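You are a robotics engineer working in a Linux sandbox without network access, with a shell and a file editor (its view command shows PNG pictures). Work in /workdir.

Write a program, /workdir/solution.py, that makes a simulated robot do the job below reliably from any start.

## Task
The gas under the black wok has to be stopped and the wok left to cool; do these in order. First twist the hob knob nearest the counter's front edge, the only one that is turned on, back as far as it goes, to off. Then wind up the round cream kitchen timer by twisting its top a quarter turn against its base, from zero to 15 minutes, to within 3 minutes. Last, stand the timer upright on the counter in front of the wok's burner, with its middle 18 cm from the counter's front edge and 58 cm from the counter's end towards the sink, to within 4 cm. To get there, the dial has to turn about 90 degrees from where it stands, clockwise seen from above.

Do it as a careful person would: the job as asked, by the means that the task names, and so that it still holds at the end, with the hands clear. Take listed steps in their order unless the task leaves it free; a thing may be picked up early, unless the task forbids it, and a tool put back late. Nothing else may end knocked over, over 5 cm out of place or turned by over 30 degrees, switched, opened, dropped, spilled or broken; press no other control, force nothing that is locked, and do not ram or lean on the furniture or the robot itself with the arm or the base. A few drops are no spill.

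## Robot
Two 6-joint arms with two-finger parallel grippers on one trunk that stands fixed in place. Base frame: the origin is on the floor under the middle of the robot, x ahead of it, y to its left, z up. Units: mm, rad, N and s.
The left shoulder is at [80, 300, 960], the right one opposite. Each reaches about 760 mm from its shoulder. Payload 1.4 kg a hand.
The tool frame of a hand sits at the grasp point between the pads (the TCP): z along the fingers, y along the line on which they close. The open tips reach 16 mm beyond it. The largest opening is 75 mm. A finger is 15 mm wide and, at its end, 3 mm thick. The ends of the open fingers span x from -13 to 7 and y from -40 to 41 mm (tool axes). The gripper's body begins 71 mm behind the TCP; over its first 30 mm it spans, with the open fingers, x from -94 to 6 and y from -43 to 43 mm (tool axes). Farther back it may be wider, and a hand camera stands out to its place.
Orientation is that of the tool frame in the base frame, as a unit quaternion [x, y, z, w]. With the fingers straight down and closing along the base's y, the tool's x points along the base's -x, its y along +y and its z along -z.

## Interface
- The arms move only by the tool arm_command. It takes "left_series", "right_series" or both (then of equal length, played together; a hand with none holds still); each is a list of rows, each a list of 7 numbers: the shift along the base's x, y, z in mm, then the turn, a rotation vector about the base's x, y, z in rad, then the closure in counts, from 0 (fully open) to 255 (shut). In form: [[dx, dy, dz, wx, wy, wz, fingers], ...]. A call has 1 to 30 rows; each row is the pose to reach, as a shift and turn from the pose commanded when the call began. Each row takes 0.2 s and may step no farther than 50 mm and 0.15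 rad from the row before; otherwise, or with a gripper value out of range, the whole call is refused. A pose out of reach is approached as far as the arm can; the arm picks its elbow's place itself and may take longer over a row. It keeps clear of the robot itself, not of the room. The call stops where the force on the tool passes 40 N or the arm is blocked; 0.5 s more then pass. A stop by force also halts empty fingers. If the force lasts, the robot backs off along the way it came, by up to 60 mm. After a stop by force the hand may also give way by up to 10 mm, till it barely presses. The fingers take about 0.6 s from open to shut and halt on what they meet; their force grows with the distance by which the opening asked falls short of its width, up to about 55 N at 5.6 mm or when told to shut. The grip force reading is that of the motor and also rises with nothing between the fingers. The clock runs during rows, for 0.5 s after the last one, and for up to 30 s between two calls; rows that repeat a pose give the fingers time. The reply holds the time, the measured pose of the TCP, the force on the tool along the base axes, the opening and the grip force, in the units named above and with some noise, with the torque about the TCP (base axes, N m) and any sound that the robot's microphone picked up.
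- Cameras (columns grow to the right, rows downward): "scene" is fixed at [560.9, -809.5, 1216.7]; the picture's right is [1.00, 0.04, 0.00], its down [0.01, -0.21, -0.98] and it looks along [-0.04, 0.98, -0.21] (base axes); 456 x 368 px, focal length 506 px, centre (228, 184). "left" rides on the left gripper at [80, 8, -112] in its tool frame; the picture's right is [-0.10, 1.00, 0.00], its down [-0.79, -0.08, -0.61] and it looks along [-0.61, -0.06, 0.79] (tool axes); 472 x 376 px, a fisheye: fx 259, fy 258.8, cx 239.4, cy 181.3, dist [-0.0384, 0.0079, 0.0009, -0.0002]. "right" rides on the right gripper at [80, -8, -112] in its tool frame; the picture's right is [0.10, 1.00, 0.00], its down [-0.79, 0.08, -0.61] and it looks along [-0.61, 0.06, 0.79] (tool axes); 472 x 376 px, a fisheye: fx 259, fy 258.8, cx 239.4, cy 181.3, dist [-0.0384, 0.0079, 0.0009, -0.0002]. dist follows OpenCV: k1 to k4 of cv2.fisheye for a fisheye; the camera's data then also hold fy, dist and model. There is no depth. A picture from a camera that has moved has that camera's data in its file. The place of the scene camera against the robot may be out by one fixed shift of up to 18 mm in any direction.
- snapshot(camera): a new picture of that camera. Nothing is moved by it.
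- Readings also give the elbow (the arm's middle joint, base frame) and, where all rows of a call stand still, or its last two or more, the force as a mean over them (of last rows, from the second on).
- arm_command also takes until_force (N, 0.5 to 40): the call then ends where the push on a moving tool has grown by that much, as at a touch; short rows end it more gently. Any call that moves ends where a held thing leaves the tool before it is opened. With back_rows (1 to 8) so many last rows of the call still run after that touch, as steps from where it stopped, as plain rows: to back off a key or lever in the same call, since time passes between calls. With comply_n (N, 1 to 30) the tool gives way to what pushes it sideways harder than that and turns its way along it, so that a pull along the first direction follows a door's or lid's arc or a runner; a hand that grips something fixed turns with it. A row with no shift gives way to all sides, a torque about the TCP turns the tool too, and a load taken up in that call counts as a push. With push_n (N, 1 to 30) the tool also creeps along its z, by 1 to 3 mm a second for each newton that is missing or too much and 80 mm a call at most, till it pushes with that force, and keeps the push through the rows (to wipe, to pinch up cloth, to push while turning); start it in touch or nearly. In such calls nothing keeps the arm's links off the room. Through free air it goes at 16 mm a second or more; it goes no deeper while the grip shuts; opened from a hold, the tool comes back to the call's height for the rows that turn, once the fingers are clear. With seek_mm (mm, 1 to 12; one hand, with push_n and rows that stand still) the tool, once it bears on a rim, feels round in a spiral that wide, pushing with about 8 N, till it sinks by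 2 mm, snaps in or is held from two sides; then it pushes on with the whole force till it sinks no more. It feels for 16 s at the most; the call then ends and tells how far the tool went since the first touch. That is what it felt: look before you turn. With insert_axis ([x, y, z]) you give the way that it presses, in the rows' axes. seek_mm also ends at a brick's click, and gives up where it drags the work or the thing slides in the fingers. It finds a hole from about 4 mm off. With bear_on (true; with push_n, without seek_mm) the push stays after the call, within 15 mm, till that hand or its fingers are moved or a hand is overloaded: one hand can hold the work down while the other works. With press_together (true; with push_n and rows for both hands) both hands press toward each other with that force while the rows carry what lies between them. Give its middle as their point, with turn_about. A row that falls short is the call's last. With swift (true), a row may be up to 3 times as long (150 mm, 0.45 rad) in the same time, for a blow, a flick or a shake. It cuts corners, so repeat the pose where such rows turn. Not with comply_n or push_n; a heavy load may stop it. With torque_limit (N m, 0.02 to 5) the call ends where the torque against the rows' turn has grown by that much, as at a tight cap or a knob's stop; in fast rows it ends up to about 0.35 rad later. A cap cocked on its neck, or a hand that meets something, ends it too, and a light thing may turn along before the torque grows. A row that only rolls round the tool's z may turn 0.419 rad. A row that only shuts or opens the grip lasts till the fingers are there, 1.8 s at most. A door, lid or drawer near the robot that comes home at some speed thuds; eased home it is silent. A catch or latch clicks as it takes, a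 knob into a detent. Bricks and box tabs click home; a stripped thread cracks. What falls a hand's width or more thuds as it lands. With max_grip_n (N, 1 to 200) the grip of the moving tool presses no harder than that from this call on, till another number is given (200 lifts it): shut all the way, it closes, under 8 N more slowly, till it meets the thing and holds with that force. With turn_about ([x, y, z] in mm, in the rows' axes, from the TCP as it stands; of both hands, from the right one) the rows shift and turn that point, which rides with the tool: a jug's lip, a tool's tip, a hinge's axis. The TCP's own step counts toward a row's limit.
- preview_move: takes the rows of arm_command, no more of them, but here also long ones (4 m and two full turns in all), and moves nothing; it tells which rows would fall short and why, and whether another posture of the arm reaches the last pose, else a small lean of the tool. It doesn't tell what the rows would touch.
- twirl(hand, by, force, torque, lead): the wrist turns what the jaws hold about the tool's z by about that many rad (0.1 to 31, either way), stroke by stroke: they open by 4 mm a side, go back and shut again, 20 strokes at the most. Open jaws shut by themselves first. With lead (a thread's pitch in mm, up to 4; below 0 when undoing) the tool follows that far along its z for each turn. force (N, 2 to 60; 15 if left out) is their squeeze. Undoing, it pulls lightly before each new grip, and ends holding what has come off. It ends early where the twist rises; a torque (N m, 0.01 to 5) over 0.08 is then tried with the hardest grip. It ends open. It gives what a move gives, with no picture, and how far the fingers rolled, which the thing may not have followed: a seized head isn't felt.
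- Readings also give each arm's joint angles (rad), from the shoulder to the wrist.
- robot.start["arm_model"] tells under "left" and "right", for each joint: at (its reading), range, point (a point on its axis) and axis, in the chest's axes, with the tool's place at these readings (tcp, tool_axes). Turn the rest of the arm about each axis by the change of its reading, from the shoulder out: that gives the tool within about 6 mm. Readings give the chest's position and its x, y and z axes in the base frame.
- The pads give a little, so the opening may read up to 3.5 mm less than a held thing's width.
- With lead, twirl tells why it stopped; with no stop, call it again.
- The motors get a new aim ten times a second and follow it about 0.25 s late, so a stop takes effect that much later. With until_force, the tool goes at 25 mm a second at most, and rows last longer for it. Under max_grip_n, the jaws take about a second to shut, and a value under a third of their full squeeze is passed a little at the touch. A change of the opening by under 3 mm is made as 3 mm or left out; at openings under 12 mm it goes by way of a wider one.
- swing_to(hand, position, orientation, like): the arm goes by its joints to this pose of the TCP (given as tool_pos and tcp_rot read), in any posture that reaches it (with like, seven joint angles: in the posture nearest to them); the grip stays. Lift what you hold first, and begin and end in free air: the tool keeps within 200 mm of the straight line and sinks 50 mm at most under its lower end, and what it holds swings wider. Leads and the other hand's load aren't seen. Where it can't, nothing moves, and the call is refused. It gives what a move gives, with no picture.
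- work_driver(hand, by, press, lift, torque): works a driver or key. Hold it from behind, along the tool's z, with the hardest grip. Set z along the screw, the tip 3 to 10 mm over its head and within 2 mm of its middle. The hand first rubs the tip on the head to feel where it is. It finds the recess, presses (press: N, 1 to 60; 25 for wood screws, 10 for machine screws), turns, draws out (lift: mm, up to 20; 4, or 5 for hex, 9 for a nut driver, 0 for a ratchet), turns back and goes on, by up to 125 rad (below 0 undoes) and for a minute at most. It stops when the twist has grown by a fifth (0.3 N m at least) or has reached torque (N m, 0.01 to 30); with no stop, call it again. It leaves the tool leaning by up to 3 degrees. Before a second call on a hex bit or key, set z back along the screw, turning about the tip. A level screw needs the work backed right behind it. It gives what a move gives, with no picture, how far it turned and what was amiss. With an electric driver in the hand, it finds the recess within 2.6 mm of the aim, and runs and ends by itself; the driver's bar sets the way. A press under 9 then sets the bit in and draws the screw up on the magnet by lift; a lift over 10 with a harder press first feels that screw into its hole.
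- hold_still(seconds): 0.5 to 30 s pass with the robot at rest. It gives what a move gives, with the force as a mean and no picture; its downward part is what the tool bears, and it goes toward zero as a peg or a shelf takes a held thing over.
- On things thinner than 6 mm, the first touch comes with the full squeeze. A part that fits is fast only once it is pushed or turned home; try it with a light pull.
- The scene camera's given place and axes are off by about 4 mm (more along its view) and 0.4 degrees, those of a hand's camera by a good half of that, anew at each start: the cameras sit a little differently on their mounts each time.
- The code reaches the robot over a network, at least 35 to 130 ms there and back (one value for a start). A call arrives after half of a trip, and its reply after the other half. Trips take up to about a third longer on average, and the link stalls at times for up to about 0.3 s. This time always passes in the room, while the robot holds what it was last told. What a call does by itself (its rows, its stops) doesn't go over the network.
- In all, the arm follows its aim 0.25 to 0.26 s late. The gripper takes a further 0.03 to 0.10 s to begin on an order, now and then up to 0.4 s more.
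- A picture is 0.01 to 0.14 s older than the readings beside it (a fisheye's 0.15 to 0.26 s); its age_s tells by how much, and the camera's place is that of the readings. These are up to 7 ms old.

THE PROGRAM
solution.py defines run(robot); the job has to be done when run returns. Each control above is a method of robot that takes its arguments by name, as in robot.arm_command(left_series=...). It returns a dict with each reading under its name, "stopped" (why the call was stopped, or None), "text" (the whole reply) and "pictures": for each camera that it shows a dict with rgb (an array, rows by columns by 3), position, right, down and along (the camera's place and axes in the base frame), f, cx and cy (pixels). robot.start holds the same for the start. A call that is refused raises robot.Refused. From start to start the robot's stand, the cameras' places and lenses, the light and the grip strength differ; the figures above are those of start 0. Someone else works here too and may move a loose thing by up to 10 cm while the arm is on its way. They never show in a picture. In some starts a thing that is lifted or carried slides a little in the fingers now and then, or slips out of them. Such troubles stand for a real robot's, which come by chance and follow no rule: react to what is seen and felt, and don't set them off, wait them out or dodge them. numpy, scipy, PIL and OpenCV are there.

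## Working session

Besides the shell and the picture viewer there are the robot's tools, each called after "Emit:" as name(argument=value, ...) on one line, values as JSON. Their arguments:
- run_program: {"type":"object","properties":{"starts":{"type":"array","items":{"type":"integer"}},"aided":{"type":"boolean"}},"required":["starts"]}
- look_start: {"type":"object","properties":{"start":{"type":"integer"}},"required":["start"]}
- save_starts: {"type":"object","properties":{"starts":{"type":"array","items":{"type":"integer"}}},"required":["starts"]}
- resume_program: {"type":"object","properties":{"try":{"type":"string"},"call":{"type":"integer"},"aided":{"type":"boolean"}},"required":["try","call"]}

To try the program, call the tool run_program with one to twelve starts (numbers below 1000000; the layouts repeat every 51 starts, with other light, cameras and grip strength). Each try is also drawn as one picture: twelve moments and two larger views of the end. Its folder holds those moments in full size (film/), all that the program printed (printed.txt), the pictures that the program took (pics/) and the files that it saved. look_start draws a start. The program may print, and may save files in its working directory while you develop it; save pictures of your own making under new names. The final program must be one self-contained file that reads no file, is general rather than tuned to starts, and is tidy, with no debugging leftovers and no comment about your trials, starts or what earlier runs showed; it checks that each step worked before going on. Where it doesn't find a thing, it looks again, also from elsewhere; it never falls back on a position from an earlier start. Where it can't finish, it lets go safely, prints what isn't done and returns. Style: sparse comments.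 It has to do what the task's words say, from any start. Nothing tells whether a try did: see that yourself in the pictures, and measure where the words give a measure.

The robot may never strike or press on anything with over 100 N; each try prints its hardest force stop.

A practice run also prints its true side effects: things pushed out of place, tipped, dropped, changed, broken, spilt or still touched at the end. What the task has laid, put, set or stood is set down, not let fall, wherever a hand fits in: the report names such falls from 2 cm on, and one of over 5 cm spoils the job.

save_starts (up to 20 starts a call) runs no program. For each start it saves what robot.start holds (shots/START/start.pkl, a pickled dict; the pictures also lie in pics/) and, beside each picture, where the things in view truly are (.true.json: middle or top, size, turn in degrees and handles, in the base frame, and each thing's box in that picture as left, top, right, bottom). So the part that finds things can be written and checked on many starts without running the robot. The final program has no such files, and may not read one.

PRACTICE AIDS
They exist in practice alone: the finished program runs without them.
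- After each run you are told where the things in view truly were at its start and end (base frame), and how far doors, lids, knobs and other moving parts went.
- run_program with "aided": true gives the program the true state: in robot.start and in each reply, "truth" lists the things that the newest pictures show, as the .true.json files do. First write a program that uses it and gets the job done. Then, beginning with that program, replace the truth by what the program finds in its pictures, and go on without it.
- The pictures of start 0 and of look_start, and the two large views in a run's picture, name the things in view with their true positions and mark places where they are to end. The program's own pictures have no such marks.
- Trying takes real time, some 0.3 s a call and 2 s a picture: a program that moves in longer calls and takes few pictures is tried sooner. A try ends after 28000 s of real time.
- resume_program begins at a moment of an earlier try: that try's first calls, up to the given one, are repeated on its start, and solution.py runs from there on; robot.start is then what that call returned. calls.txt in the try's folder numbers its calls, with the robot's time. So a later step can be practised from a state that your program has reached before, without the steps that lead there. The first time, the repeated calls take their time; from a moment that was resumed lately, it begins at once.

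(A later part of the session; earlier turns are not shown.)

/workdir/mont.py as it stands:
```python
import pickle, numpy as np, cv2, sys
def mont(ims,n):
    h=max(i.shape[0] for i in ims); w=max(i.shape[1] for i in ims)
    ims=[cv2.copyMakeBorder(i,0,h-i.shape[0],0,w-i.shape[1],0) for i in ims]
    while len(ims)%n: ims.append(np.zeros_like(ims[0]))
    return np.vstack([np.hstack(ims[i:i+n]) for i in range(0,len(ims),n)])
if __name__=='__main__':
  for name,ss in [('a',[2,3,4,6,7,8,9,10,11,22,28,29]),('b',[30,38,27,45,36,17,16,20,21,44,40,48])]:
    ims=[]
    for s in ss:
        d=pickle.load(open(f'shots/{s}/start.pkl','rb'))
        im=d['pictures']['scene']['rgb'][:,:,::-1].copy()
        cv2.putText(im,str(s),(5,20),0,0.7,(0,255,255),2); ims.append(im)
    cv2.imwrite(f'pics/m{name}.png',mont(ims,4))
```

View /workdir/pics/ma.png

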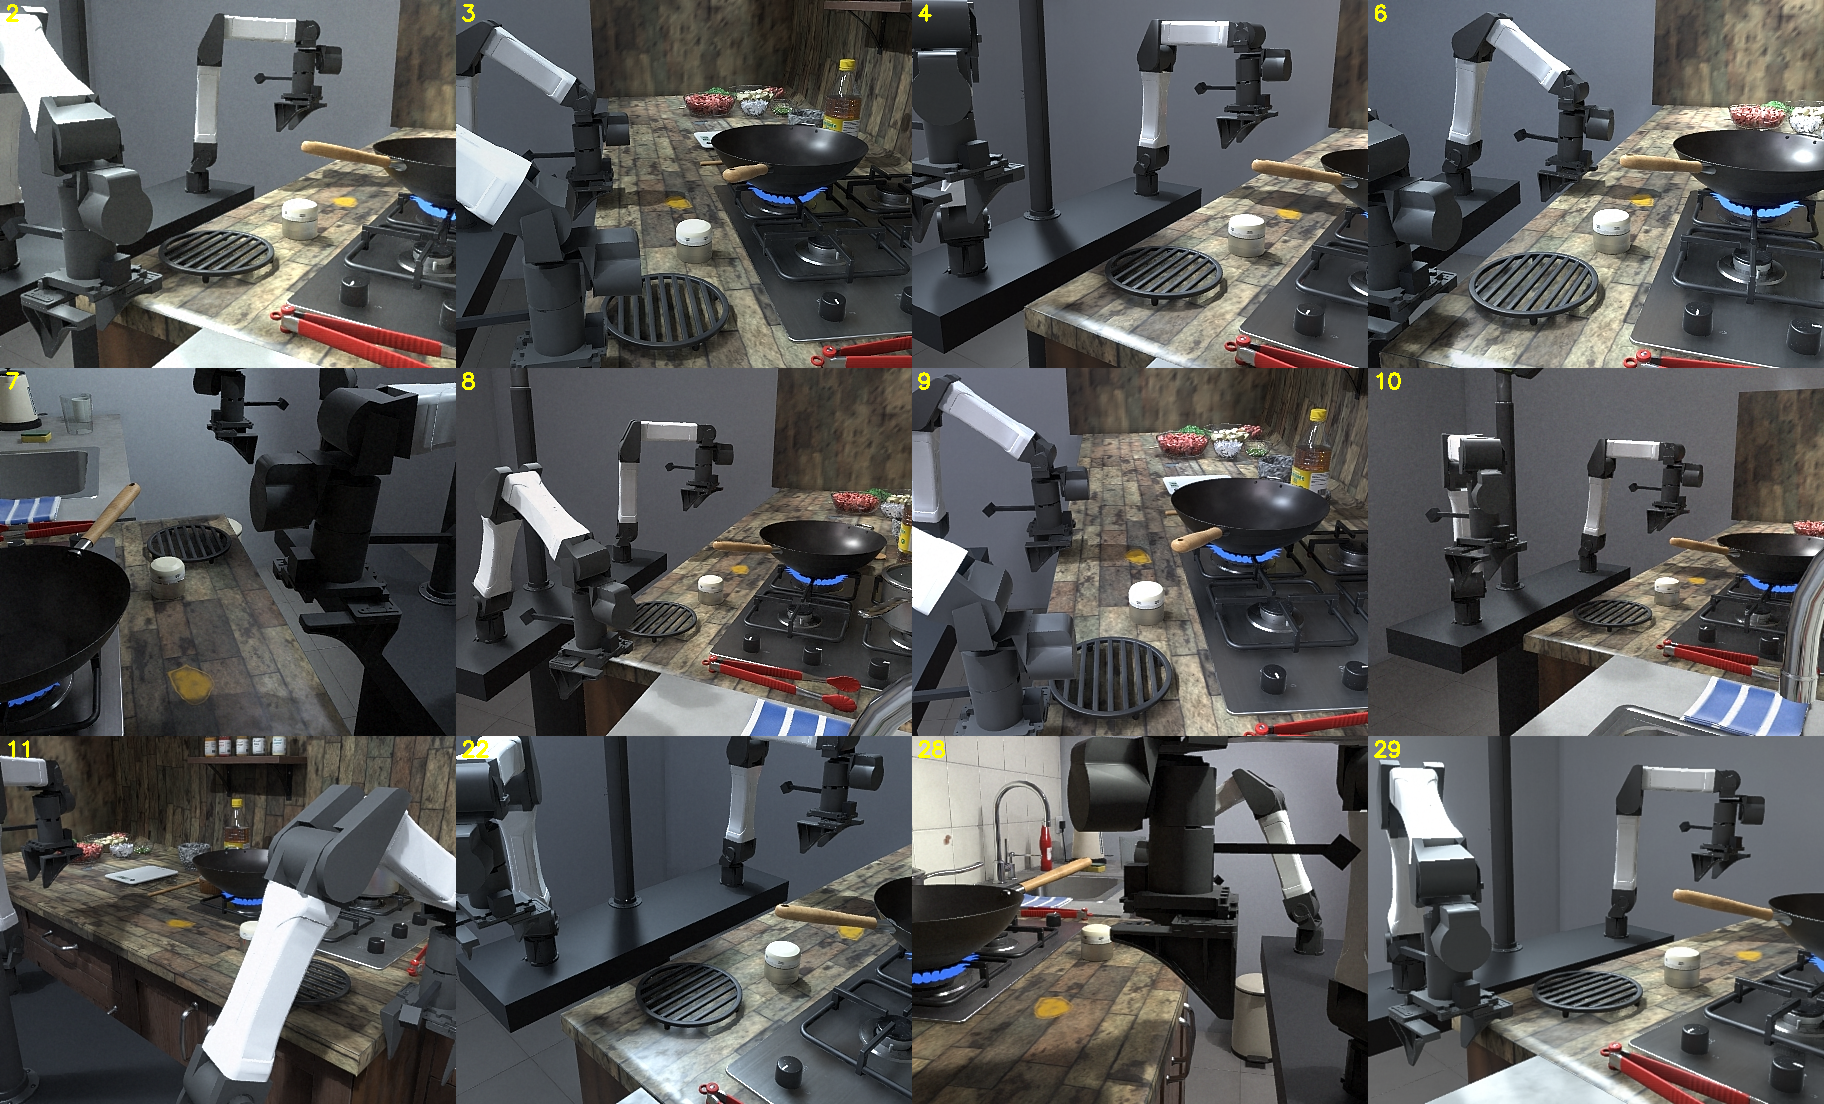

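```bash
cd /workdir; cat > kin.py <<'E'
import numpy as np, pickle
from scipy.spatial.transform import Rotation as Rot
from scipy.optimize import least_squares
def rv(v): return Rot.from_rotvec(v).as_matrix()
DOWN=np.diag([-1.,1,-1])
def ori(az,tilt,roll=0):
    return rv([0,0,np.radians(az)])@rv([0,-np.radians(tilt),0])@DOWN@rv([0,0,np.radians(roll)])
class Arm:
    def __init__(s,start,h):
        m=start['arm_model'][h]; s.at=np.array(m['at']); s.rng=np.array(m['range']); s.pt=np.array(m['point'])+start['chest position']; s.ax=np.array(m['axis'])
        s.tcp=np.array(m['tcp'])+start['chest position']; s.R=np.array(m['tool_axes']).T
        s.idx=[0,1,3,4,5,6]
    def fk(s,q,pts=False):
        R=np.eye(3); t=np.zeros(3); P=[]
        for i in s.idx:
            P.append(R@s.pt[i]+t)
            Ri=rv(s.ax[i]/np.linalg.norm(s.ax[i])*(q[i]-s.at[i])); t=t+R@(s.pt[i]-Ri@s.pt[i]); R=R@Ri
        if pts: return P
        return R@s.tcp+t,R@s.R
    def ik(s,p,R,q0=None):
        q0=np.array(q0 if q0 is not None else [0,0.6,0,1.3,0.6,1.57,0])
        def f(x):
            q=np.zeros(7); q[s.idx]=x; pp,RR=s.fk(q)
            return np.r_[pp-p,200*Rot.from_matrix(RR@R.T).as_rotvec()]
        r=least_squares(f,np.clip(q0[s.idx],s.rng[s.idx,0]+1e-3,s.rng[s.idx,1]-1e-3),bounds=(s.rng[s.idx,0],s.rng[s.idx,1]))
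        q=np.zeros(7); q[s.idx]=r.x
        return q,np.linalg.norm(r.fun)
if __name__=='__main__':
    st=pickle.load(open('shots/0/start.pkl','rb'))
    A={h:Arm(st,h) for h in['left','right']}
    def table(h,p,azs,tilts):
        print(h,p,' az:',azs)
        for t in tilts:
            row=[]
            for az in azs:
                q,e=A[h].ik(np.array(p,float),ori(az,t))
                row.append('%5.2f'%q[3] if e<1 else '  -  ')
            print('%3d'%t,' '.join(row))
    table('right',[705,-205,932],range(-32,49,8),range(40,61,4))
    table('right',[655,-205,932],range(-40,57,8),range(30,55,4))
    table('left',[540,0,953],range(-72,9,8),range(25,56,5))
    table('left',[450,200,953],range(-90,91,15),range(0,31,10))
E
python3 kin.py
```

```text
right [705, -205, 932]  az: range(-32, 49, 8)
 40   -     -     -     -     -     -     -     -     -     -     -  
 44   -     -     -     -     -     -     -     -     -     -     -  
 48   -     -     -    0.24  0.49  0.54  0.50  0.30   -     -     -  
 52   -     -    0.58  0.73  0.80  0.82  0.80  0.73  0.59   -     -  
 56   -    0.63  0.82  0.93  0.98  1.00  0.99  0.93  0.83  0.66   -  
 60  0.58  0.84  0.99  1.08  1.13  1.14  1.13  1.08  1.00  0.86  0.61
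right [655, -205, 932]  az: range(-40, 57, 8)
 30   -     -     -     -     -     -     -     -     -     -     -     -     -  
 34   -     -     -     -     -     -     -     -     -     -     -     -     -  
 38   -     -     -    0.24  0.53  0.61  0.64  0.63  0.56  0.38   -     -     -  
 42   -     -    0.54  0.72  0.82  0.87  0.89  0.88  0.84  0.75  0.60   -     -  
 46   -    0.58  0.80  0.93  1.01  1.05  1.07  1.06  1.02  0.95  0.84  0.65   -  
 50  0.46  0.80  0.97  1.09  1.16  1.20  1.22  1.21  1.17  1.11  1.01  0.86  0.59
 54  0.71  0.96  1.11  1.22  1.28  1.33  1.34  1.33  1.30  1.24  1.14  1.01  0.79
left [540, 0, 953]  az: range(-72, 9, 8)
 25   -     -     -     -     -     -     -     -     -     -     -  
 30   -     -     -     -    0.33  0.39  0.33   -     -     -     -  
 35   -    0.56  0.70  0.78  0.82  0.83  0.82  0.78  0.70  0.57   -  
 40  0.71  0.86  0.96  1.02  1.06  1.07  1.06  1.02  0.96  0.87  0.72
 45  0.94  1.06  1.15  1.21  1.24  1.26  1.24  1.21  1.15  1.07  0.94
 50  1.11  1.23  1.31  1.37  1.40  1.41  1.40  1.37  1.31  1.23  1.11
 55  1.25  1.36  1.45  1.50  1.54  1.55  1.54  1.50  1.45  1.36  1.25
left [450, 200, 953]  az: range(-90, 91, 15)
  0  1.19  1.11  1.04  0.98  0.94  0.93  0.94  0.98  1.03  1.10  1.18  1.26  1.34
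 10  1.26  1.25  1.25  1.25  1.25  1.25  1.25  1.25  1.25  1.26  1.26  1.26  1.26
 20  1.32  1.39  1.44  1.48  1.51  1.52  1.51  1.49  1.45  1.39  1.33  1.25  1.18
 30  1.37  1.51  1.62  1.69  1.74  1.76  1.75  1.70  1.62  1.52  1.39  1.24   -  
```

```bash
cd /workdir; cat > xlib.py <<'E'
import numpy as np, pickle, cv2
from scipy.spatial.transform import Rotation as Rot
np.set_printoptions(precision=1,suppress=True,linewidth=200)
def rv(v): return Rot.from_rotvec(v).as_matrix()
DOWN=np.diag([-1.,1,-1])
def ori(az,tilt,roll=0):
    return rv([0,0,np.radians(az)])@rv([0,-np.radians(tilt),0])@DOWN@rv([0,0,np.radians(roll)])
class X:
    def __init__(s,robot):
        s.r=robot; s.last=robot.start; s.g={'left':0,'right':0}; s.log=[('start',robot.start)]
    def pose(s,h):
        return np.array(s.last[h+'_tool_pos']),Rot.from_quat(s.last[h+'_tcp_rot']).as_matrix()
    def cmd(s,h,rows,tag='',**k):
        r=s.r.arm_command(**{h+'_series':[[float(x) for x in w] for w in rows]},**k); s.last=r; s.log.append((tag,r))
        print(tag,'t',r['t'],h,r[h+'_tool_pos'],'F',r[h+'_wrist_force'],'T',r[h+'_wrist_torque'],'w',r[h+'_grip_width'],r[h+'_grasp_force'],'stop',r['stopped'],list(r.get('pictures',{})))
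        return r
    def go(s,h,p,R,step=30,rot=0.12,tag='',**k):
        p0,R0=s.pose(h); d=np.array(p,float)-p0; w=Rot.from_matrix(R@R0.T).as_rotvec()
        n=int(max(1,np.ceil(np.linalg.norm(d)/step),np.ceil(np.linalg.norm(w)/rot)))
        r=s.cmd(h,[list(d*i/n)+list(w*i/n)+[s.g[h]] for i in range(1,n+1)],tag,**k)
        p1,R1=s.pose(h); print('    err',p1-p,np.degrees(Rot.from_matrix(R1@R.T).as_rotvec()),r[h+'_joint angles'])
        return r
    def grip(s,h,g,**k):
        s.g[h]=g; return s.cmd(h,[[0]*6+[g]]*2,'grip',**k)
    def snap(s,c,tag=''):
        r=s.r.snapshot(camera=c); s.log.append(('snap '+tag,r)); return r
    def save(s): pickle.dump(s.log,open('log.pkl','wb'))
E
cat > e1.py <<'E'
def run(robot):
    x=X(robot)
    try:
        for h,sg in(('left',1),('right',-1)):
            p,R=x.pose(h)
            r=x.go(h,[p[0],p[1],1030],ori(0,0),tag='up')
        print(r['text']); print(r.keys())
        x.snap('right'); x.snap('left'); r=x.snap('scene'); print(r['text'],r.keys())
        for p,R in [([380,-300,1100],ori(0,20)),([450,-280,1080],ori(0,15)),([520,-260,1080],ori(5,25)),([600,-230,1050],ori(8,35)),([400,-200,1060],ori(40,10)),([330,-300,1040],ori(-60,0)),([330,-300,1040],ori(60,0))]:
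            x.go('right',p,R); x.go('right',p,R); x.snap('right')
        x.go('right',[300,-350,1040],ori(0,5))
        for p,R in [([380,300,1100],ori(0,20)),([400,200,1060],ori(-40,10)),([450,120,1040],ori(-40,20)),([330,300,1040],ori(-80,0))]:
            x.go('left',p,R); x.go('left',p,R); x.snap('left')
        x.snap('scene')
    finally: x.save()
E
cat xlib.py e1.py > solution.py
```

```text
(no output)
```

Emit:
run_program(starts=[0], aided=true)

```text
start 0: the program ran to its end; ended at 33 s after 40 calls; force stops 0; side effects: none; picture: runs/005_start0/film.png
truly, at the start (base frame, mm): hob front left knob middle [705.0, -205.0, 925.0], turned to 90.0 degrees (shut 0.0, open 160.0); dial middle [540.0, 0.0, 953.0], turned to 0.0 degrees (shut 0.0, open 355.0); kitchen timer middle [540.0, 0.0, 922.0], turned -90.0 degrees; counter before the hob top [480.0, 130.0, 905.0], turned -90.0 degrees; trivet middle [475.0, -170.0, 914.0], turned -90.0 degrees; right pan cupboard door middle [404.0, -165.0, 511.0], turned to 0.0 degrees (shut 0.0, open 108.0); left pan cupboard door middle [404.0, 163.0, 511.0], turned to 0.0 degrees (shut 0.0, open 108.0)
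truly, at the end (base frame, mm): hob front left knob middle [705.0, -205.0, 925.0], turned to 90.0 degrees (shut 0.0, open 160.0); dial middle [540.0, 0.0, 953.0], turned to 0.0 degrees (shut 0.0, open 355.0); kitchen timer middle [540.0, 0.0, 922.0], turned -90.0 degrees; counter before the hob top [480.0, 130.0, 905.0], turned -90.0 degrees; trivet middle [475.0, -170.0, 914.0], turned -90.0 degrees; wok middle [725.0, 145.0, 1020.0], turned -122.0 degrees
truly, parts that move: hob front left knob turns from 0 (shut) to 160 (open) degrees: 90 at the start, 90 to 90 on the way, 90 at the end; dial turns from 0 (shut) to 355 (open) degrees: 0 at the start, 0 to 0 on the way, 0 at the end; right pan cupboard door turns from 0 (shut) to 108 (open) degrees: 0 at the start, 0 to 0 on the way, 0 at the end; left pan cupboard door turns from 0 (shut) to 108 (open) degrees: 0 at the start, 0 to 0 on the way, 0 at the end; hob back left knob turns from 0 (shut) to 160 (open) degrees: 0 at the start, 0 to 0 on the way, 0 at the end; hob back right knob turns from 0 (shut) to 160 (open) degrees: 0 at the start, 0 to 0 on the way, 0 at the end
ght [344.4, -277.5, 1042.2] F [3.3, 0.7, 1.9] T [0.02, 0.01, -0.01] w 75.1 0.0 stop None []
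    err [14.4 22.5  2.2] [-1.1 -3.  20.9] [-0.012, 0.159, 0.0, 1.396, 1.532, 1.58, 0.667]
 t 18.3 right [337.1, -289.3, 1039.3] F [2.2, -0.4, 1.6] T [-0.02, 0.01, 0.08] w 75.1 0.0 stop None []
    err [ 7.1 10.7 -0.7] [-0.7 -1.7 10.3] [-0.07, 0.127, 0.0, 1.45, 1.534, 1.578, 0.798]
 t 19.9 right [330.2, -295.5, 1038.3] F [-3.7, -0.4, -2.5] T [-0.06, 0.05, -0.05] w 75.1 0.0 stop None []
    err [ 0.2  4.5 -1.7] [  1.4  -1.6 -79.5] [-0.033, 0.145, 0.0, 1.431, 1.531, 1.569, 0.307]
 t 21.4 right [330.0, -296.6, 1036.8] F [-4.3, 0.0, -3.0] T [0.0, -0.02, -0.01] w 75.1 0.0 stop None []
    err [ 0.   3.4 -3.2] [  0.9  -1.5 -53.3] [0.026, 0.155, 0.0, 1.424, 1.531, 1.569, -0.089]
 t 22.6 right [303.1, -348.1, 1039.1] F [5.7, 0.5, 3.8] T [-0.04, 0.01, -0.06] w 75.1 0.1 stop None []
    err [ 3.1  1.9 -0.9] [0.3 0.4 0.6] [-0.176, 0.026, 0.0, 1.552, 1.487, 1.552, -0.185]
 t 24.0 left [378.0, 300.3, 1103.5] F [4.5, 0.5, 4.3] T [-0.09, 0.08, 0.0] w 75.1 0.0 stop None []
    err [-2.   0.3  3.5] [-0.1 -0.  -0. ] [-0.002, 0.14, 0.0, 1.162, 1.489, 1.567, -0.002]
 t 24.7 left [380.4, 300.0, 1101.6] F [1.2, 0.0, 2.4] T [-0.03, 0.05, -0.04] w 75.1 0.1 stop None []
    err [0.4 0.  1.6] [-0.2 -0.3 -0. ] [-0.002, 0.14, 0.0, 1.171, 1.475, 1.567, -0.002]
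 t 26.5 left [396.0, 210.7, 1059.7] F [-6.4, 1.7, -4.4] T [-0.01, -0.02, 0.03] w 75.1 0.0 stop None []
    err [-4.  10.7 -0.3] [ 0.1 -1.7  3.7] [0.279, 0.346, 0.0, 1.077, 1.529, 1.52, -0.351]
 t 27.3 left [397.0, 208.5, 1058.4] F [-5.3, 2.0, -2.8] T [-0.01, -0.03, 0.05] w 75.1 0.1 stop None []
    err [-3.   8.5 -1.6] [ 0.2 -1.4  3.2] [0.284, 0.354, 0.0, 1.072, 1.531, 1.52, -0.356]
 t 28.7 left [448.5, 121.3, 1041.9] F [-9.1, 4.9, -6.1] T [0.04, 0.08, -0.08] w 75.1 0.0 stop None []
    err [-1.5  1.3  1.9] [ 0.1  0.2 -0.7] [0.421, 0.543, 0.0, 0.871, 1.395, 1.473, -0.272]
 t 29.4 left [450.0, 119.1, 1040.3] F [0.8, -0.8, 1.7] T [0.01, 0.03, -0.07] w 75.1 0.1 stop None []
    err [ 0.  -0.9  0.3] [-0.1  0.  -0. ] [0.424, 0.55, 0.0, 0.869, 1.388, 1.475, -0.26]
 t 31.7 left [339.9, 286.1, 1035.6] F [3.8, -0.7, 1.0] T [-0.07, -0.02, 0.05] w 75.1 0.1 stop None []
    err [  9.9 -13.9  -4.4] [-1.1 -0.7  1.8] [0.185, 0.093, 0.0, 1.503, 1.531, 1.553, -1.18]
 t 32.4 left [333.3, 293.3, 1035.7] F [1.4, -2.2, 1.5] T [-0.02, -0.01, 0.05] w 75.1 0.1 stop None []
    err [ 3.3 -6.7 -4.3] [-1.  -0.7  0.9] [0.166, 0.061, 0.0, 1.536, 1.531, 1.555, -1.213]
```

```bash
cd /workdir/runs/005_start0; ls . pics; head -c 4500 printed.txt
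```

```text
.:
calls.txt
film
film.png
log.pkl
pics
printed.txt
solution.py

pics:
000_left.json
000_left.png
000_right.json
000_right.png
000_scene.json
000_scene.png
003_right.json
003_right.png
004_left.json
004_left.png
005_scene.json
005_scene.png
008_right.json
008_right.png
011_right.json
011_right.png
015_right.json
015_right.png
018_right.json
018_right.png
022_right.json
022_right.png
025_right.json
025_right.png
029_right.json
029_right.png
033_left.json
033_left.png
037_left.json
037_left.png
040_left.json
040_left.png
044_left.json
044_left.png
045_scene.json
045_scene.png
up t 1.6 left [305.6, 300.7, 1026.0] F [-3.9, 0.2, -3.1] T [0.0, -0.07, 0.0] w 75.1 0.0 stop None []
    err [ 0.7  0.  -4. ] [-0.1  0.2  0.1] [-0.005, 0.084, 0.0, 1.555, 1.506, 1.569, -0.002]
up t 3.1 right [306.9, -301.4, 1027.0] F [-2.7, 0.5, -3.3] T [-0.03, -0.05, -0.03] w 75.1 0.0 stop None []
    err [ 0.5  0.2 -3. ] [ 0.1 -0.1 -0.1] [-0.005, 0.084, 0.0, 1.55, 1.504, 1.569, -0.003]
t: 3.1
left_tool_pos: [305.9, 300.8, 1026.5]
left_tcp_rot: [-0.002, 1.0, -0.001, -0.001]
left_wrist_force: [-2.9, -0.7, -1.9]
left_wrist_torque: [-0.01, -0.07, 0.04]
left_grip_width: 75.1
left_grasp_force: 0.1
left_joint angles: [-0.005, 0.084, 0.0, 1.553, 1.506, 1.569, -0.002]
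left_elbow: [101.9, 300.0, 1223.0]
right_tool_pos: [306.9, -301.4, 1027.0]
right_tcp_rot: [0.001, 1.0, 0.001, 0.001]
right_wrist_force: [-2.7, 0.5, -3.3]
right_wrist_torque: [-0.03, -0.05, -0.03]
right_grip_width: 75.1
right_grasp_force: 0.0
right_joint angles: [-0.005, 0.084, 0.0, 1.55, 1.504, 1.569, -0.003]
right_elbow: [102.2, -299.9, 1223.1]
right joints allow a turn about the tool's z of: [2.094, -2.094]
chest position: [-0.1, -0.0, 960.0]
chest axes: [[1.0, 0.0, 0.0], [0.0, 1.0, 0.0], [0.0, 0.0, 1.0]]
dict_keys(['stopped', 'text', 't', 'left_tool_pos', 'left_tcp_rot', 'left_wrist_force', 'left_wrist_torque', 'left_grip_width', 'left_grasp_force', 'left_joint angles', 'left_elbow', 'right_tool_pos', 'right_tcp_rot', 'right_wrist_force', 'right_wrist_torque', 'right_grip_width', 'right_grasp_force', 'right_joint angles', 'right_elbow', "right joints allow a turn about the tool's z of", 'chest position', 'chest axes', 'truth', 'pictures'])
taken dict_keys(['stopped', 'text', 'taken', 'truth', 'pictures'])
 t 4.6 right [377.6, -300.8, 1101.7] F [-6.0, 0.4, -4.8] T [0.07, -0.03, 0.01] w 75.1 0.1 stop None []
    err [-2.4 -0.8  1.7] [0.2 0.3 0. ] [-0.003, 0.141, 0.0, 1.168, 1.491, 1.567, -0.003]
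 t 5.4 right [380.9, -301.0, 1102.4] F [0.7, -0.6, 3.9] T [0.01, 0.07, -0.03] w 75.1 0.3 stop None []
    err [ 0.9 -1.   2.4] [-0.1 -0.4  0.1] [-0.002, 0.143, 0.0, 1.166, 1.478, 1.571, -0.003]
 t 6.4 right [422.7, -288.5, 1086.0] F [-5.4, -1.5, -5.5] T [0.01, -0.04, 0.04] w 75.1 0.1 stop None []
    err [-27.3  -8.5   6. ] [-0.1 -2.7  0.2] [0.033, 0.347, 0.0, 0.967, 1.518, 1.581, 0.028]
 t 7.2 right [425.0, -286.9, 1084.9] F [-4.1, -2.0, -3.6] T [0.04, -0.02, 0.08] w 75.1 0.0 stop None []
    err [-25.   -6.9   4.9] [-0.1 -2.7  0.2] [0.037, 0.356, 0.0, 0.958, 1.518, 1.583, 0.031]
 t 8.6 right [494.6, -269.3, 1080.9] F [-6.7, -0.2, -5.5] T [0.01, -0.03, -0.04] w 75.1 0.1 stop None []
    err [-25.4  -9.3   0.9] [-0.2  1.6 -1.9] [0.072, 0.621, 0.0, 0.581, 1.531, 1.58, 0.014]
 t 9.4 right [503.3, -265.4, 1076.1] F [-5.8, -1.7, -3.8] T [-0.01, -0.06, -0.08] w 75.1 0.1 stop None []
    err [-16.7  -5.4  -3.9] [-0.2  1.1 -1.3] [0.08, 0.653, 0.0, 0.55, 1.522, 1.578, 0.012]
 t 10.6 right [549.0, -248.9, 1066.0] F [-0.7, -1.2, 0.7] T [-0.02, 0.03, -0.01] w 75.1 0.1 stop None []
    err [-51.  -18.9  16. ] [-0.6  5.4 -2. ] [0.103, 0.853, 0.0, 0.253, 1.517, 1.569, 0.0]
 t 11.3 right [555.4, -245.7, 1064.1] F [-1.4, 0.1, 0.3] T [0.01, 0.06, -0.01] w 75.1 0.0 stop None []
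    err [-44.6 -15.7  14.1] [-0.5  4.5 -1.4] [0.108, 0.864, 0.0, 0.248, 1.496, 1.567, -0.003]
 t 13.2 right [413.6, -200.5, 1050.3] F [5.4, 1.8, 4.0] T [-0.03, -0.02, -0.05] w 75.1 0.1 stop None []
    err [13.6 -0.5 -9.7] [ 0.3 -1.  -2.2] [0.288, 0.429, 0.0, 0.997, 1.532, 1.508, -0.367]
 t 13.9 right [405.1, -199.6, 1051.3] F [4.7, -0.1, 2.5] T [-0.02, 0.01, -0.01] w 75.1 0.1 stop None []
    err [ 5.1  0.4 -8.7] [ 0.1 -0.6 -1.2] [0.298, 0.405, 0.0, 1.026, 1.538, 1.508, -0.374]
 t 17.1 right [344.4, -277.5, 1042.2] F [3.3, 0.7, 1.9] T [0.02, 0.01, -0.01] w 75.1 0.0 stop None []
    err [14.4 22.5  2.2] [-1.1 -3.  20.9] [-0.012, 0.159, 0.0, 1.396, 1.532, 1.58, 0.667]
 t 18.3 right [337.1, -289.3, 1039.3] F [2.2, -0.4, 1.6] T [-0.02, 0.01, 0.08] w 75.1 0.0 stop None []
    err [ 7.1 10.7 -0.7] [-0.7 -1.7 10.3] [-0.07, 0.127, 0.0, 1.45, 1.534, 1.578, 0.798]
 t 19.9 right [330.2, -295.5, 1038.3] F [-3.7, -0.4, -2.5] T [-0.06, 0.05, -0.05] w 75.1 0.0 stop None []
    err [ 0.2  4.5 -1.7] [  1.4  -1.6 -79.5] [-0.033, 0.145, 0.0, 1.431, 1.531, 1.569, 0.307]
 t 21.4 right [330.0, -296.6, 1036.8] F [-4.3, 0.0, -3.0] T [0.0, -0.02, -0.01] w 75.1 0.0 stop None []
    err [ 0.   3.4 -3.2] [  0.9  -1.5 -53.3] [0.026, 0.155, 0.0, 1.424, 1.531, 1.569, -0.089]
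 t 22.6 right [303.1, -348.1, 1039.1] F [5.7, 0.5, 3.8] T [-0.04, 0
```

View /workdir/runs/005_start0/film.png

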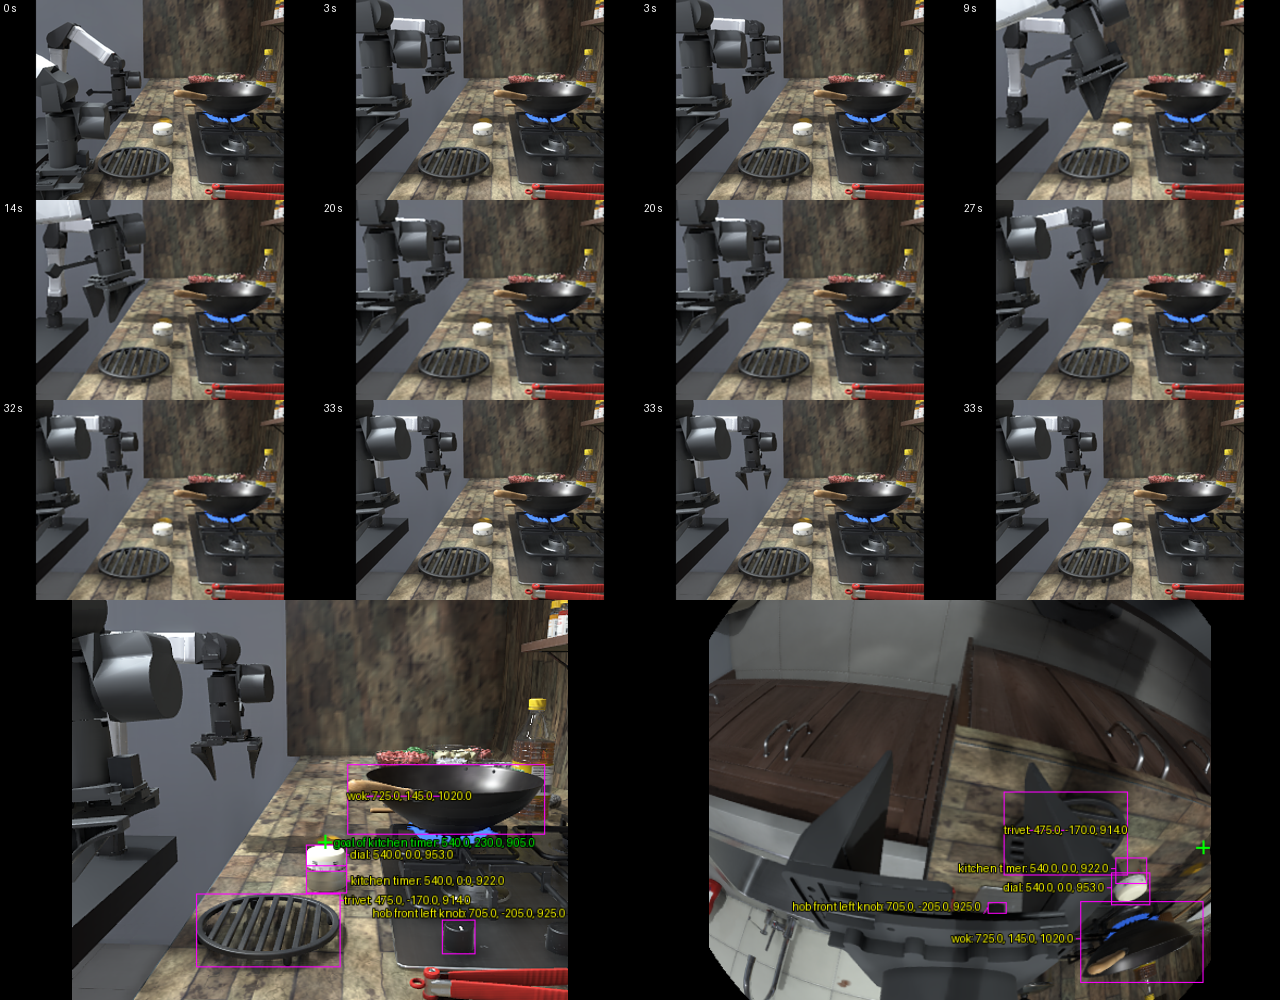

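```bash
cd /workdir; cat > mrun.py <<'E'
import sys,glob,cv2,os
from mont import mont
d=sys.argv[1]; sel=sys.argv[2] if len(sys.argv)>2 else ''; n=int(sys.argv[3]) if len(sys.argv)>3 else 4
fs=sorted(glob.glob(d+'/pics/*.png'))
if sel and sel!='all':
    ss=sel.split(','); fs=[f for f in fs if any(s in os.path.basename(f) for s in ss)]
ims=[]
for f in fs:
    im=cv2.imread(f)
    if 'scene' not in f: im=im[::-1,::-1].copy()
    cv2.putText(im,os.path.basename(f)[:-4],(5,20),0,0.6,(0,255,255),2); ims.append(im)
cv2.imwrite('pics/m.png',mont(ims,n))
E
python3 mrun.py runs/005_start0 003,004,008,011,015,018,022,025,033,037,040,044
```

```text
(no output)
```

View /workdir/pics/m.png

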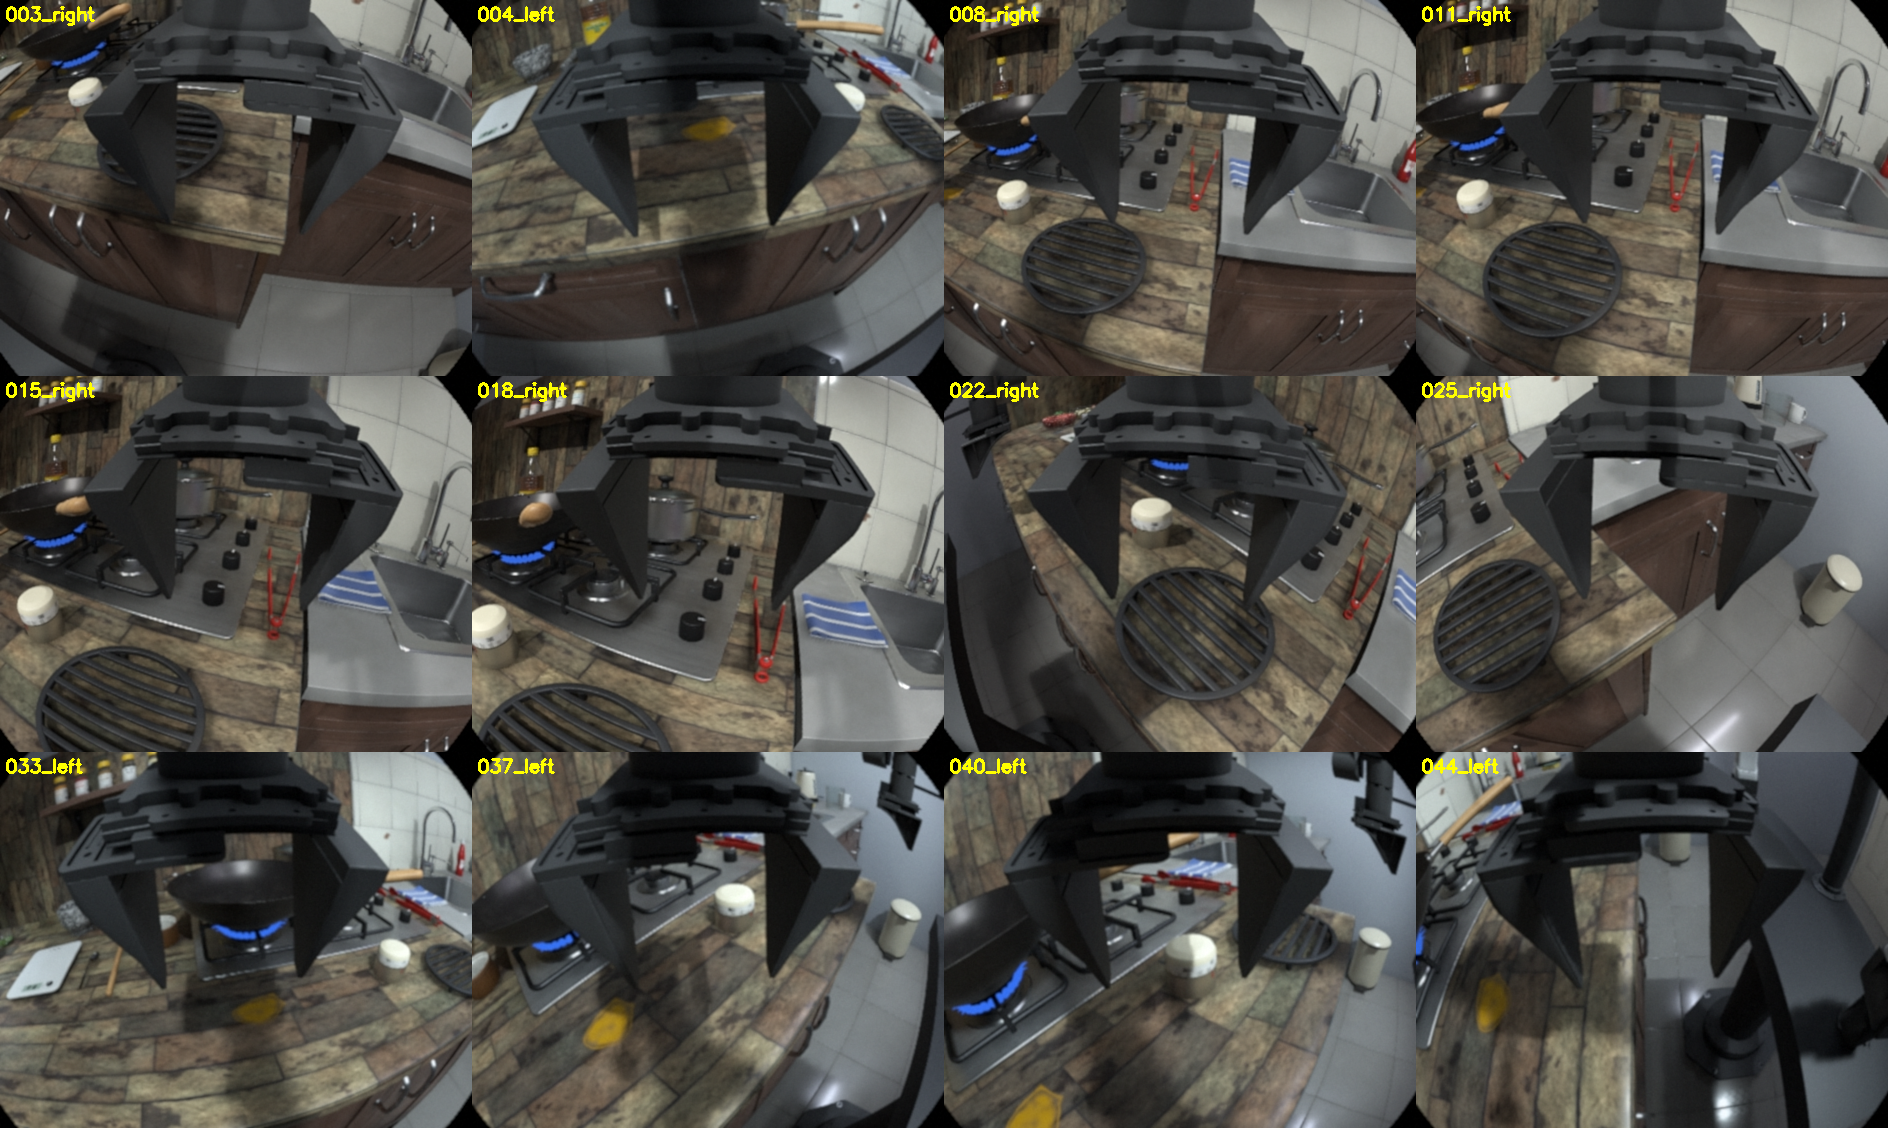

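```bash
cd /workdir; cat > cam.py <<'E'
import numpy as np, cv2, pickle
from scipy.spatial.transform import Rotation as Rot
np.set_printoptions(precision=1,suppress=True,linewidth=200)
class Cam:
    def __init__(s,p):
        s.rgb=p['rgb']; s.pos=np.array(p['position'],float); R=np.array([p['right'],p['down'],p['along']],float).T
        u,_,vt=np.linalg.svd(R); s.R=u@vt
        s.f=np.array([p['f'],p.get('fy',p['f'])]); s.c=np.array([p['cx'],p['cy']]); s.k=np.array(p['dist']) if p.get('model')=='fisheye' else None
    def pix(s,P):
        q=(np.asarray(P,float)-s.pos)@s.R
        if s.k is None: return q[...,:2]/q[...,2:]*s.f+s.c
        r=np.hypot(q[...,0],q[...,1])+1e-9; t=np.arctan2(r,q[...,2]); t2=t*t
        td=t*(1+t2*(s.k[0]+t2*(s.k[1]+t2*(s.k[2]+t2*s.k[3]))))
        return q[...,:2]*(td/r)[...,None]*s.f+s.c
    def ray(s,uv):
        m=(np.asarray(uv,float)-s.c)/s.f
        if s.k is None: d=np.concatenate([m,np.ones_like(m[...,:1])],-1)
        else:
            td=np.hypot(m[...,0],m[...,1])+1e-9; t=td.copy()
            for _ in range(8):
                t2=t*t; t=td/(1+t2*(s.k[0]+t2*(s.k[1]+t2*(s.k[2]+t2*s.k[3]))))
            d=np.concatenate([m*(np.sin(t)/td)[...,None],np.cos(t)[...,None]],-1)
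        d=d@s.R.T
        return d/np.linalg.norm(d,axis=-1,keepdims=True)
    def hit(s,uv,z):
        d=s.ray(uv); return s.pos+d*((z-s.pos[2])/d[...,2])[...,None]
def circ(c,r,z,n=48):
    a=np.linspace(0,2*np.pi,n); return np.c_[c[0]+r*np.cos(a),c[1]+r*np.sin(a),np.full(n,z)]
def snaps(run):
    out=[]
    for tag,r in pickle.load(open(run+'/log.pkl','rb')):
        if tag.startswith('snap'):
            for n,p in r['pictures'].items(): out.append((n,Cam(p),r,tag))
    return out
E
cat > ov.py <<'E'
from cam import *; from mont import mont
S=snaps('runs/005_start0'); ims=[]
for n,c,r,_ in [S[i] for i in (3,6,7,12,0,14)]:
    k=1.3; im=cv2.resize(c.rgb[:,:,::-1],None,fx=k,fy=k,interpolation=cv2.INTER_CUBIC)
    for P in [circ((540,0),31,905),circ((540,0),31,962),circ((705,-205),20,911),circ((705,-205),20,939),circ((475,-170),90,923),np.linspace([360,-350,905],[360,600,905],40),np.linspace([360,-350,905],[1000,-350,905],40)]:
        for u in c.pix(P): cv2.circle(im,tuple(np.int32((u+.5)*k)),1,(0,255,0),-1)
    for t in r['truth']:
        if 'box' in t and t['name'] in('dial','hob front left knob','trivet'): b=np.int32(np.array(t['box'])*k); cv2.rectangle(im,tuple(b[:2]),tuple(b[2:]),(255,0,255),1)
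    ims.append(im[::-1,::-1] if n!='scene' else im)
cv2.imwrite('pics/m.png',mont(ims,3))
print(S[6][2]['truth'])
E
python3 ov.py
```

```text
[{'name': 'hob front left knob', 'centre': [705.0, -205.0, 925.0], 'handles': [[705.0, -205.0, 928.0]], 'moves': 'turns', 'axis': [0.0, 0.0, -1.0], 'pivot': [705.0, -205.0, 911.0], 'now': 90.0, 'shut_open': [0.0, 160.0]}, {'name': 'dial', 'centre': [540.0, 0.0, 953.0], 'moves': 'turns', 'axis': [0.0, 0.0, -1.0], 'pivot': [540.0, 0.0, 944.0], 'now': 0.0, 'shut_open': [0.0, 355.0]}, {'name': 'kitchen timer', 'centre': [540.0, 0.0, 922.0], 'size': [62.0, 62.0, 34.0], 'yaw': -90.0, 'tilt': 0, 'foot_top_z': [905.0, 939.0]}, {'name': 'counter before the hob', 'top': [480.0, 130.0, 905.0], 'size': [400.0, 220.0], 'yaw': -90.0}, {'name': 'trivet', 'centre': [475.0, -170.0, 914.0], 'size': [180.0, 180.0, 18.0], 'yaw': -90.0, 'tilt': 0, 'foot_top_z': [905.0, 923.0]}, {'name': 'tongs', 'centre': [786.0, -290.0, 920.0], 'size': [269.0, 45.0, 30.0], 'yaw': 0.0, 'tilt': 0, 'foot_top_z': [905.0, 935.0], 'handles': [[754.0, -305.0, 920.0]]}, {'name': 'hob back left knob', 'centre': [825.0, -205.0, 925.0], 'handles': [[825.0, -205.0, 928.0]], 'moves': 'turns', 'axis': [0.0, 0.0, -1.0], 'pivot': [825.0, -205.0, 911.0], 'now': 0.0, 'shut_open': [0.0, 160.0]}, {'name': 'dish cloth', 'centre': [840.0, -450.0, 913.0], 'corners': [[914.0, -522.0, 914.0], [916.0, -374.0, 912.0], [767.0, -375.0, 911.0], [763.0, -526.0, 915.0]], 'top_z': 926.0, 'own_corners': [[763.0, -526.0, 915.0], [770.0, -527.0, 918.0], [769.0, -522.0, 919.0], [766.0, -519.0, 920.0]], 'lies_open': 0.27}, {'name': 'hob back right knob', 'centre': [945.0, -205.0, 925.0], 'handles': [[945.0, -205.0, 928.0]], 'moves': 'turns', 'axis': [0.0, 0.0, -1.0], 'pivot': [945.0, -205.0, 911.0], 'now':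 0.0, 'shut_open': [0.0, 160.0]}]
```

View /workdir/pics/m.png

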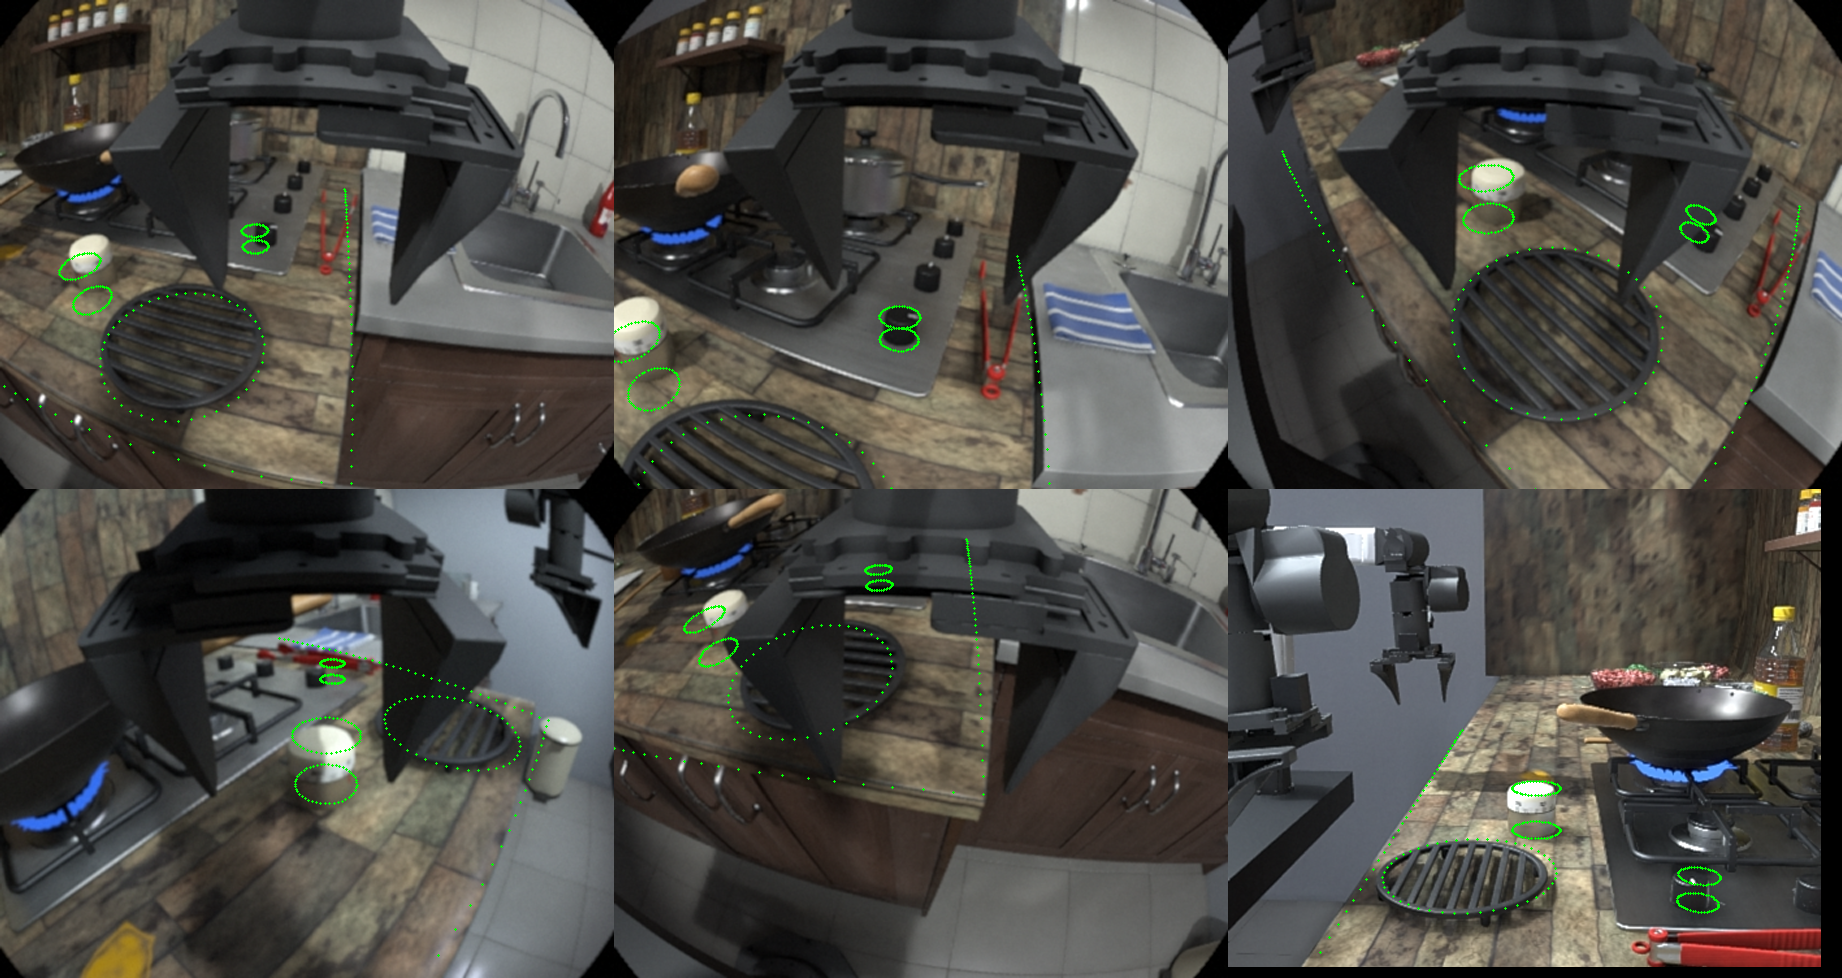

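```bash
cd /workdir; cat > e2.py <<'E'
def tr(r,n):
    for t in r['truth']:
        if t['name']==n: return t
def run(robot):
    x=X(robot)
    try:
        K=np.array(tr(robot.start,'hob front left knob')['centre']); K[2]=932
        T=np.array(tr(robot.start,'dial')['centre'])
        for h in('left','right'):
            p,R=x.pose(h); r=x.go(h,[p[0],p[1],1030],ori(0,0),tag='up')
        h='right'
        x.go(h,[480,-270,1060],ori(5,35))
        R=ori(4,52)
        for d in (130,90,55,25,0):
            p=K-R[:,2]*d; x.go(h,p,R,step=20); x.go(h,p,R); x.snap(h)
        x.snap('scene')
        for i in range(4):
            r=x.grip(h,255,max_grip_n=20); print(r['text'] if i==0 else '')
            x.snap(h)
            r=x.cmd(h,[[0,0,0,0,0,np.radians(4*j),255] for j in range(1,8)],'turn'); print(r['text'].split('\n')[-3:])
            r=x.snap(h); print(tr(r,'hob front left knob'))
            x.snap('scene')
            x.grip(h,0)
            x.go(h,K,R); x.go(h,K,R)
        x.go(h,K-R[:,2]*60,R); x.snap(h)
        x.go(h,[480,-270,1060],ori(5,35)); x.snap(h)
        x.go(h,[330,-330,1040],ori(0,10))
        h='left'
        x.go(h,[400,200,1040],ori(-30,25))
        R=ori(-32,40)
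        for d in (120,80,50,25,0):
            p=T-R[:,2]*d; x.go(h,p,R,step=20); x.go(h,p,R); x.snap(h)
        x.snap('scene')
    finally: x.save()
E
cat xlib.py e2.py > solution.py
```

```text
(no output)
```

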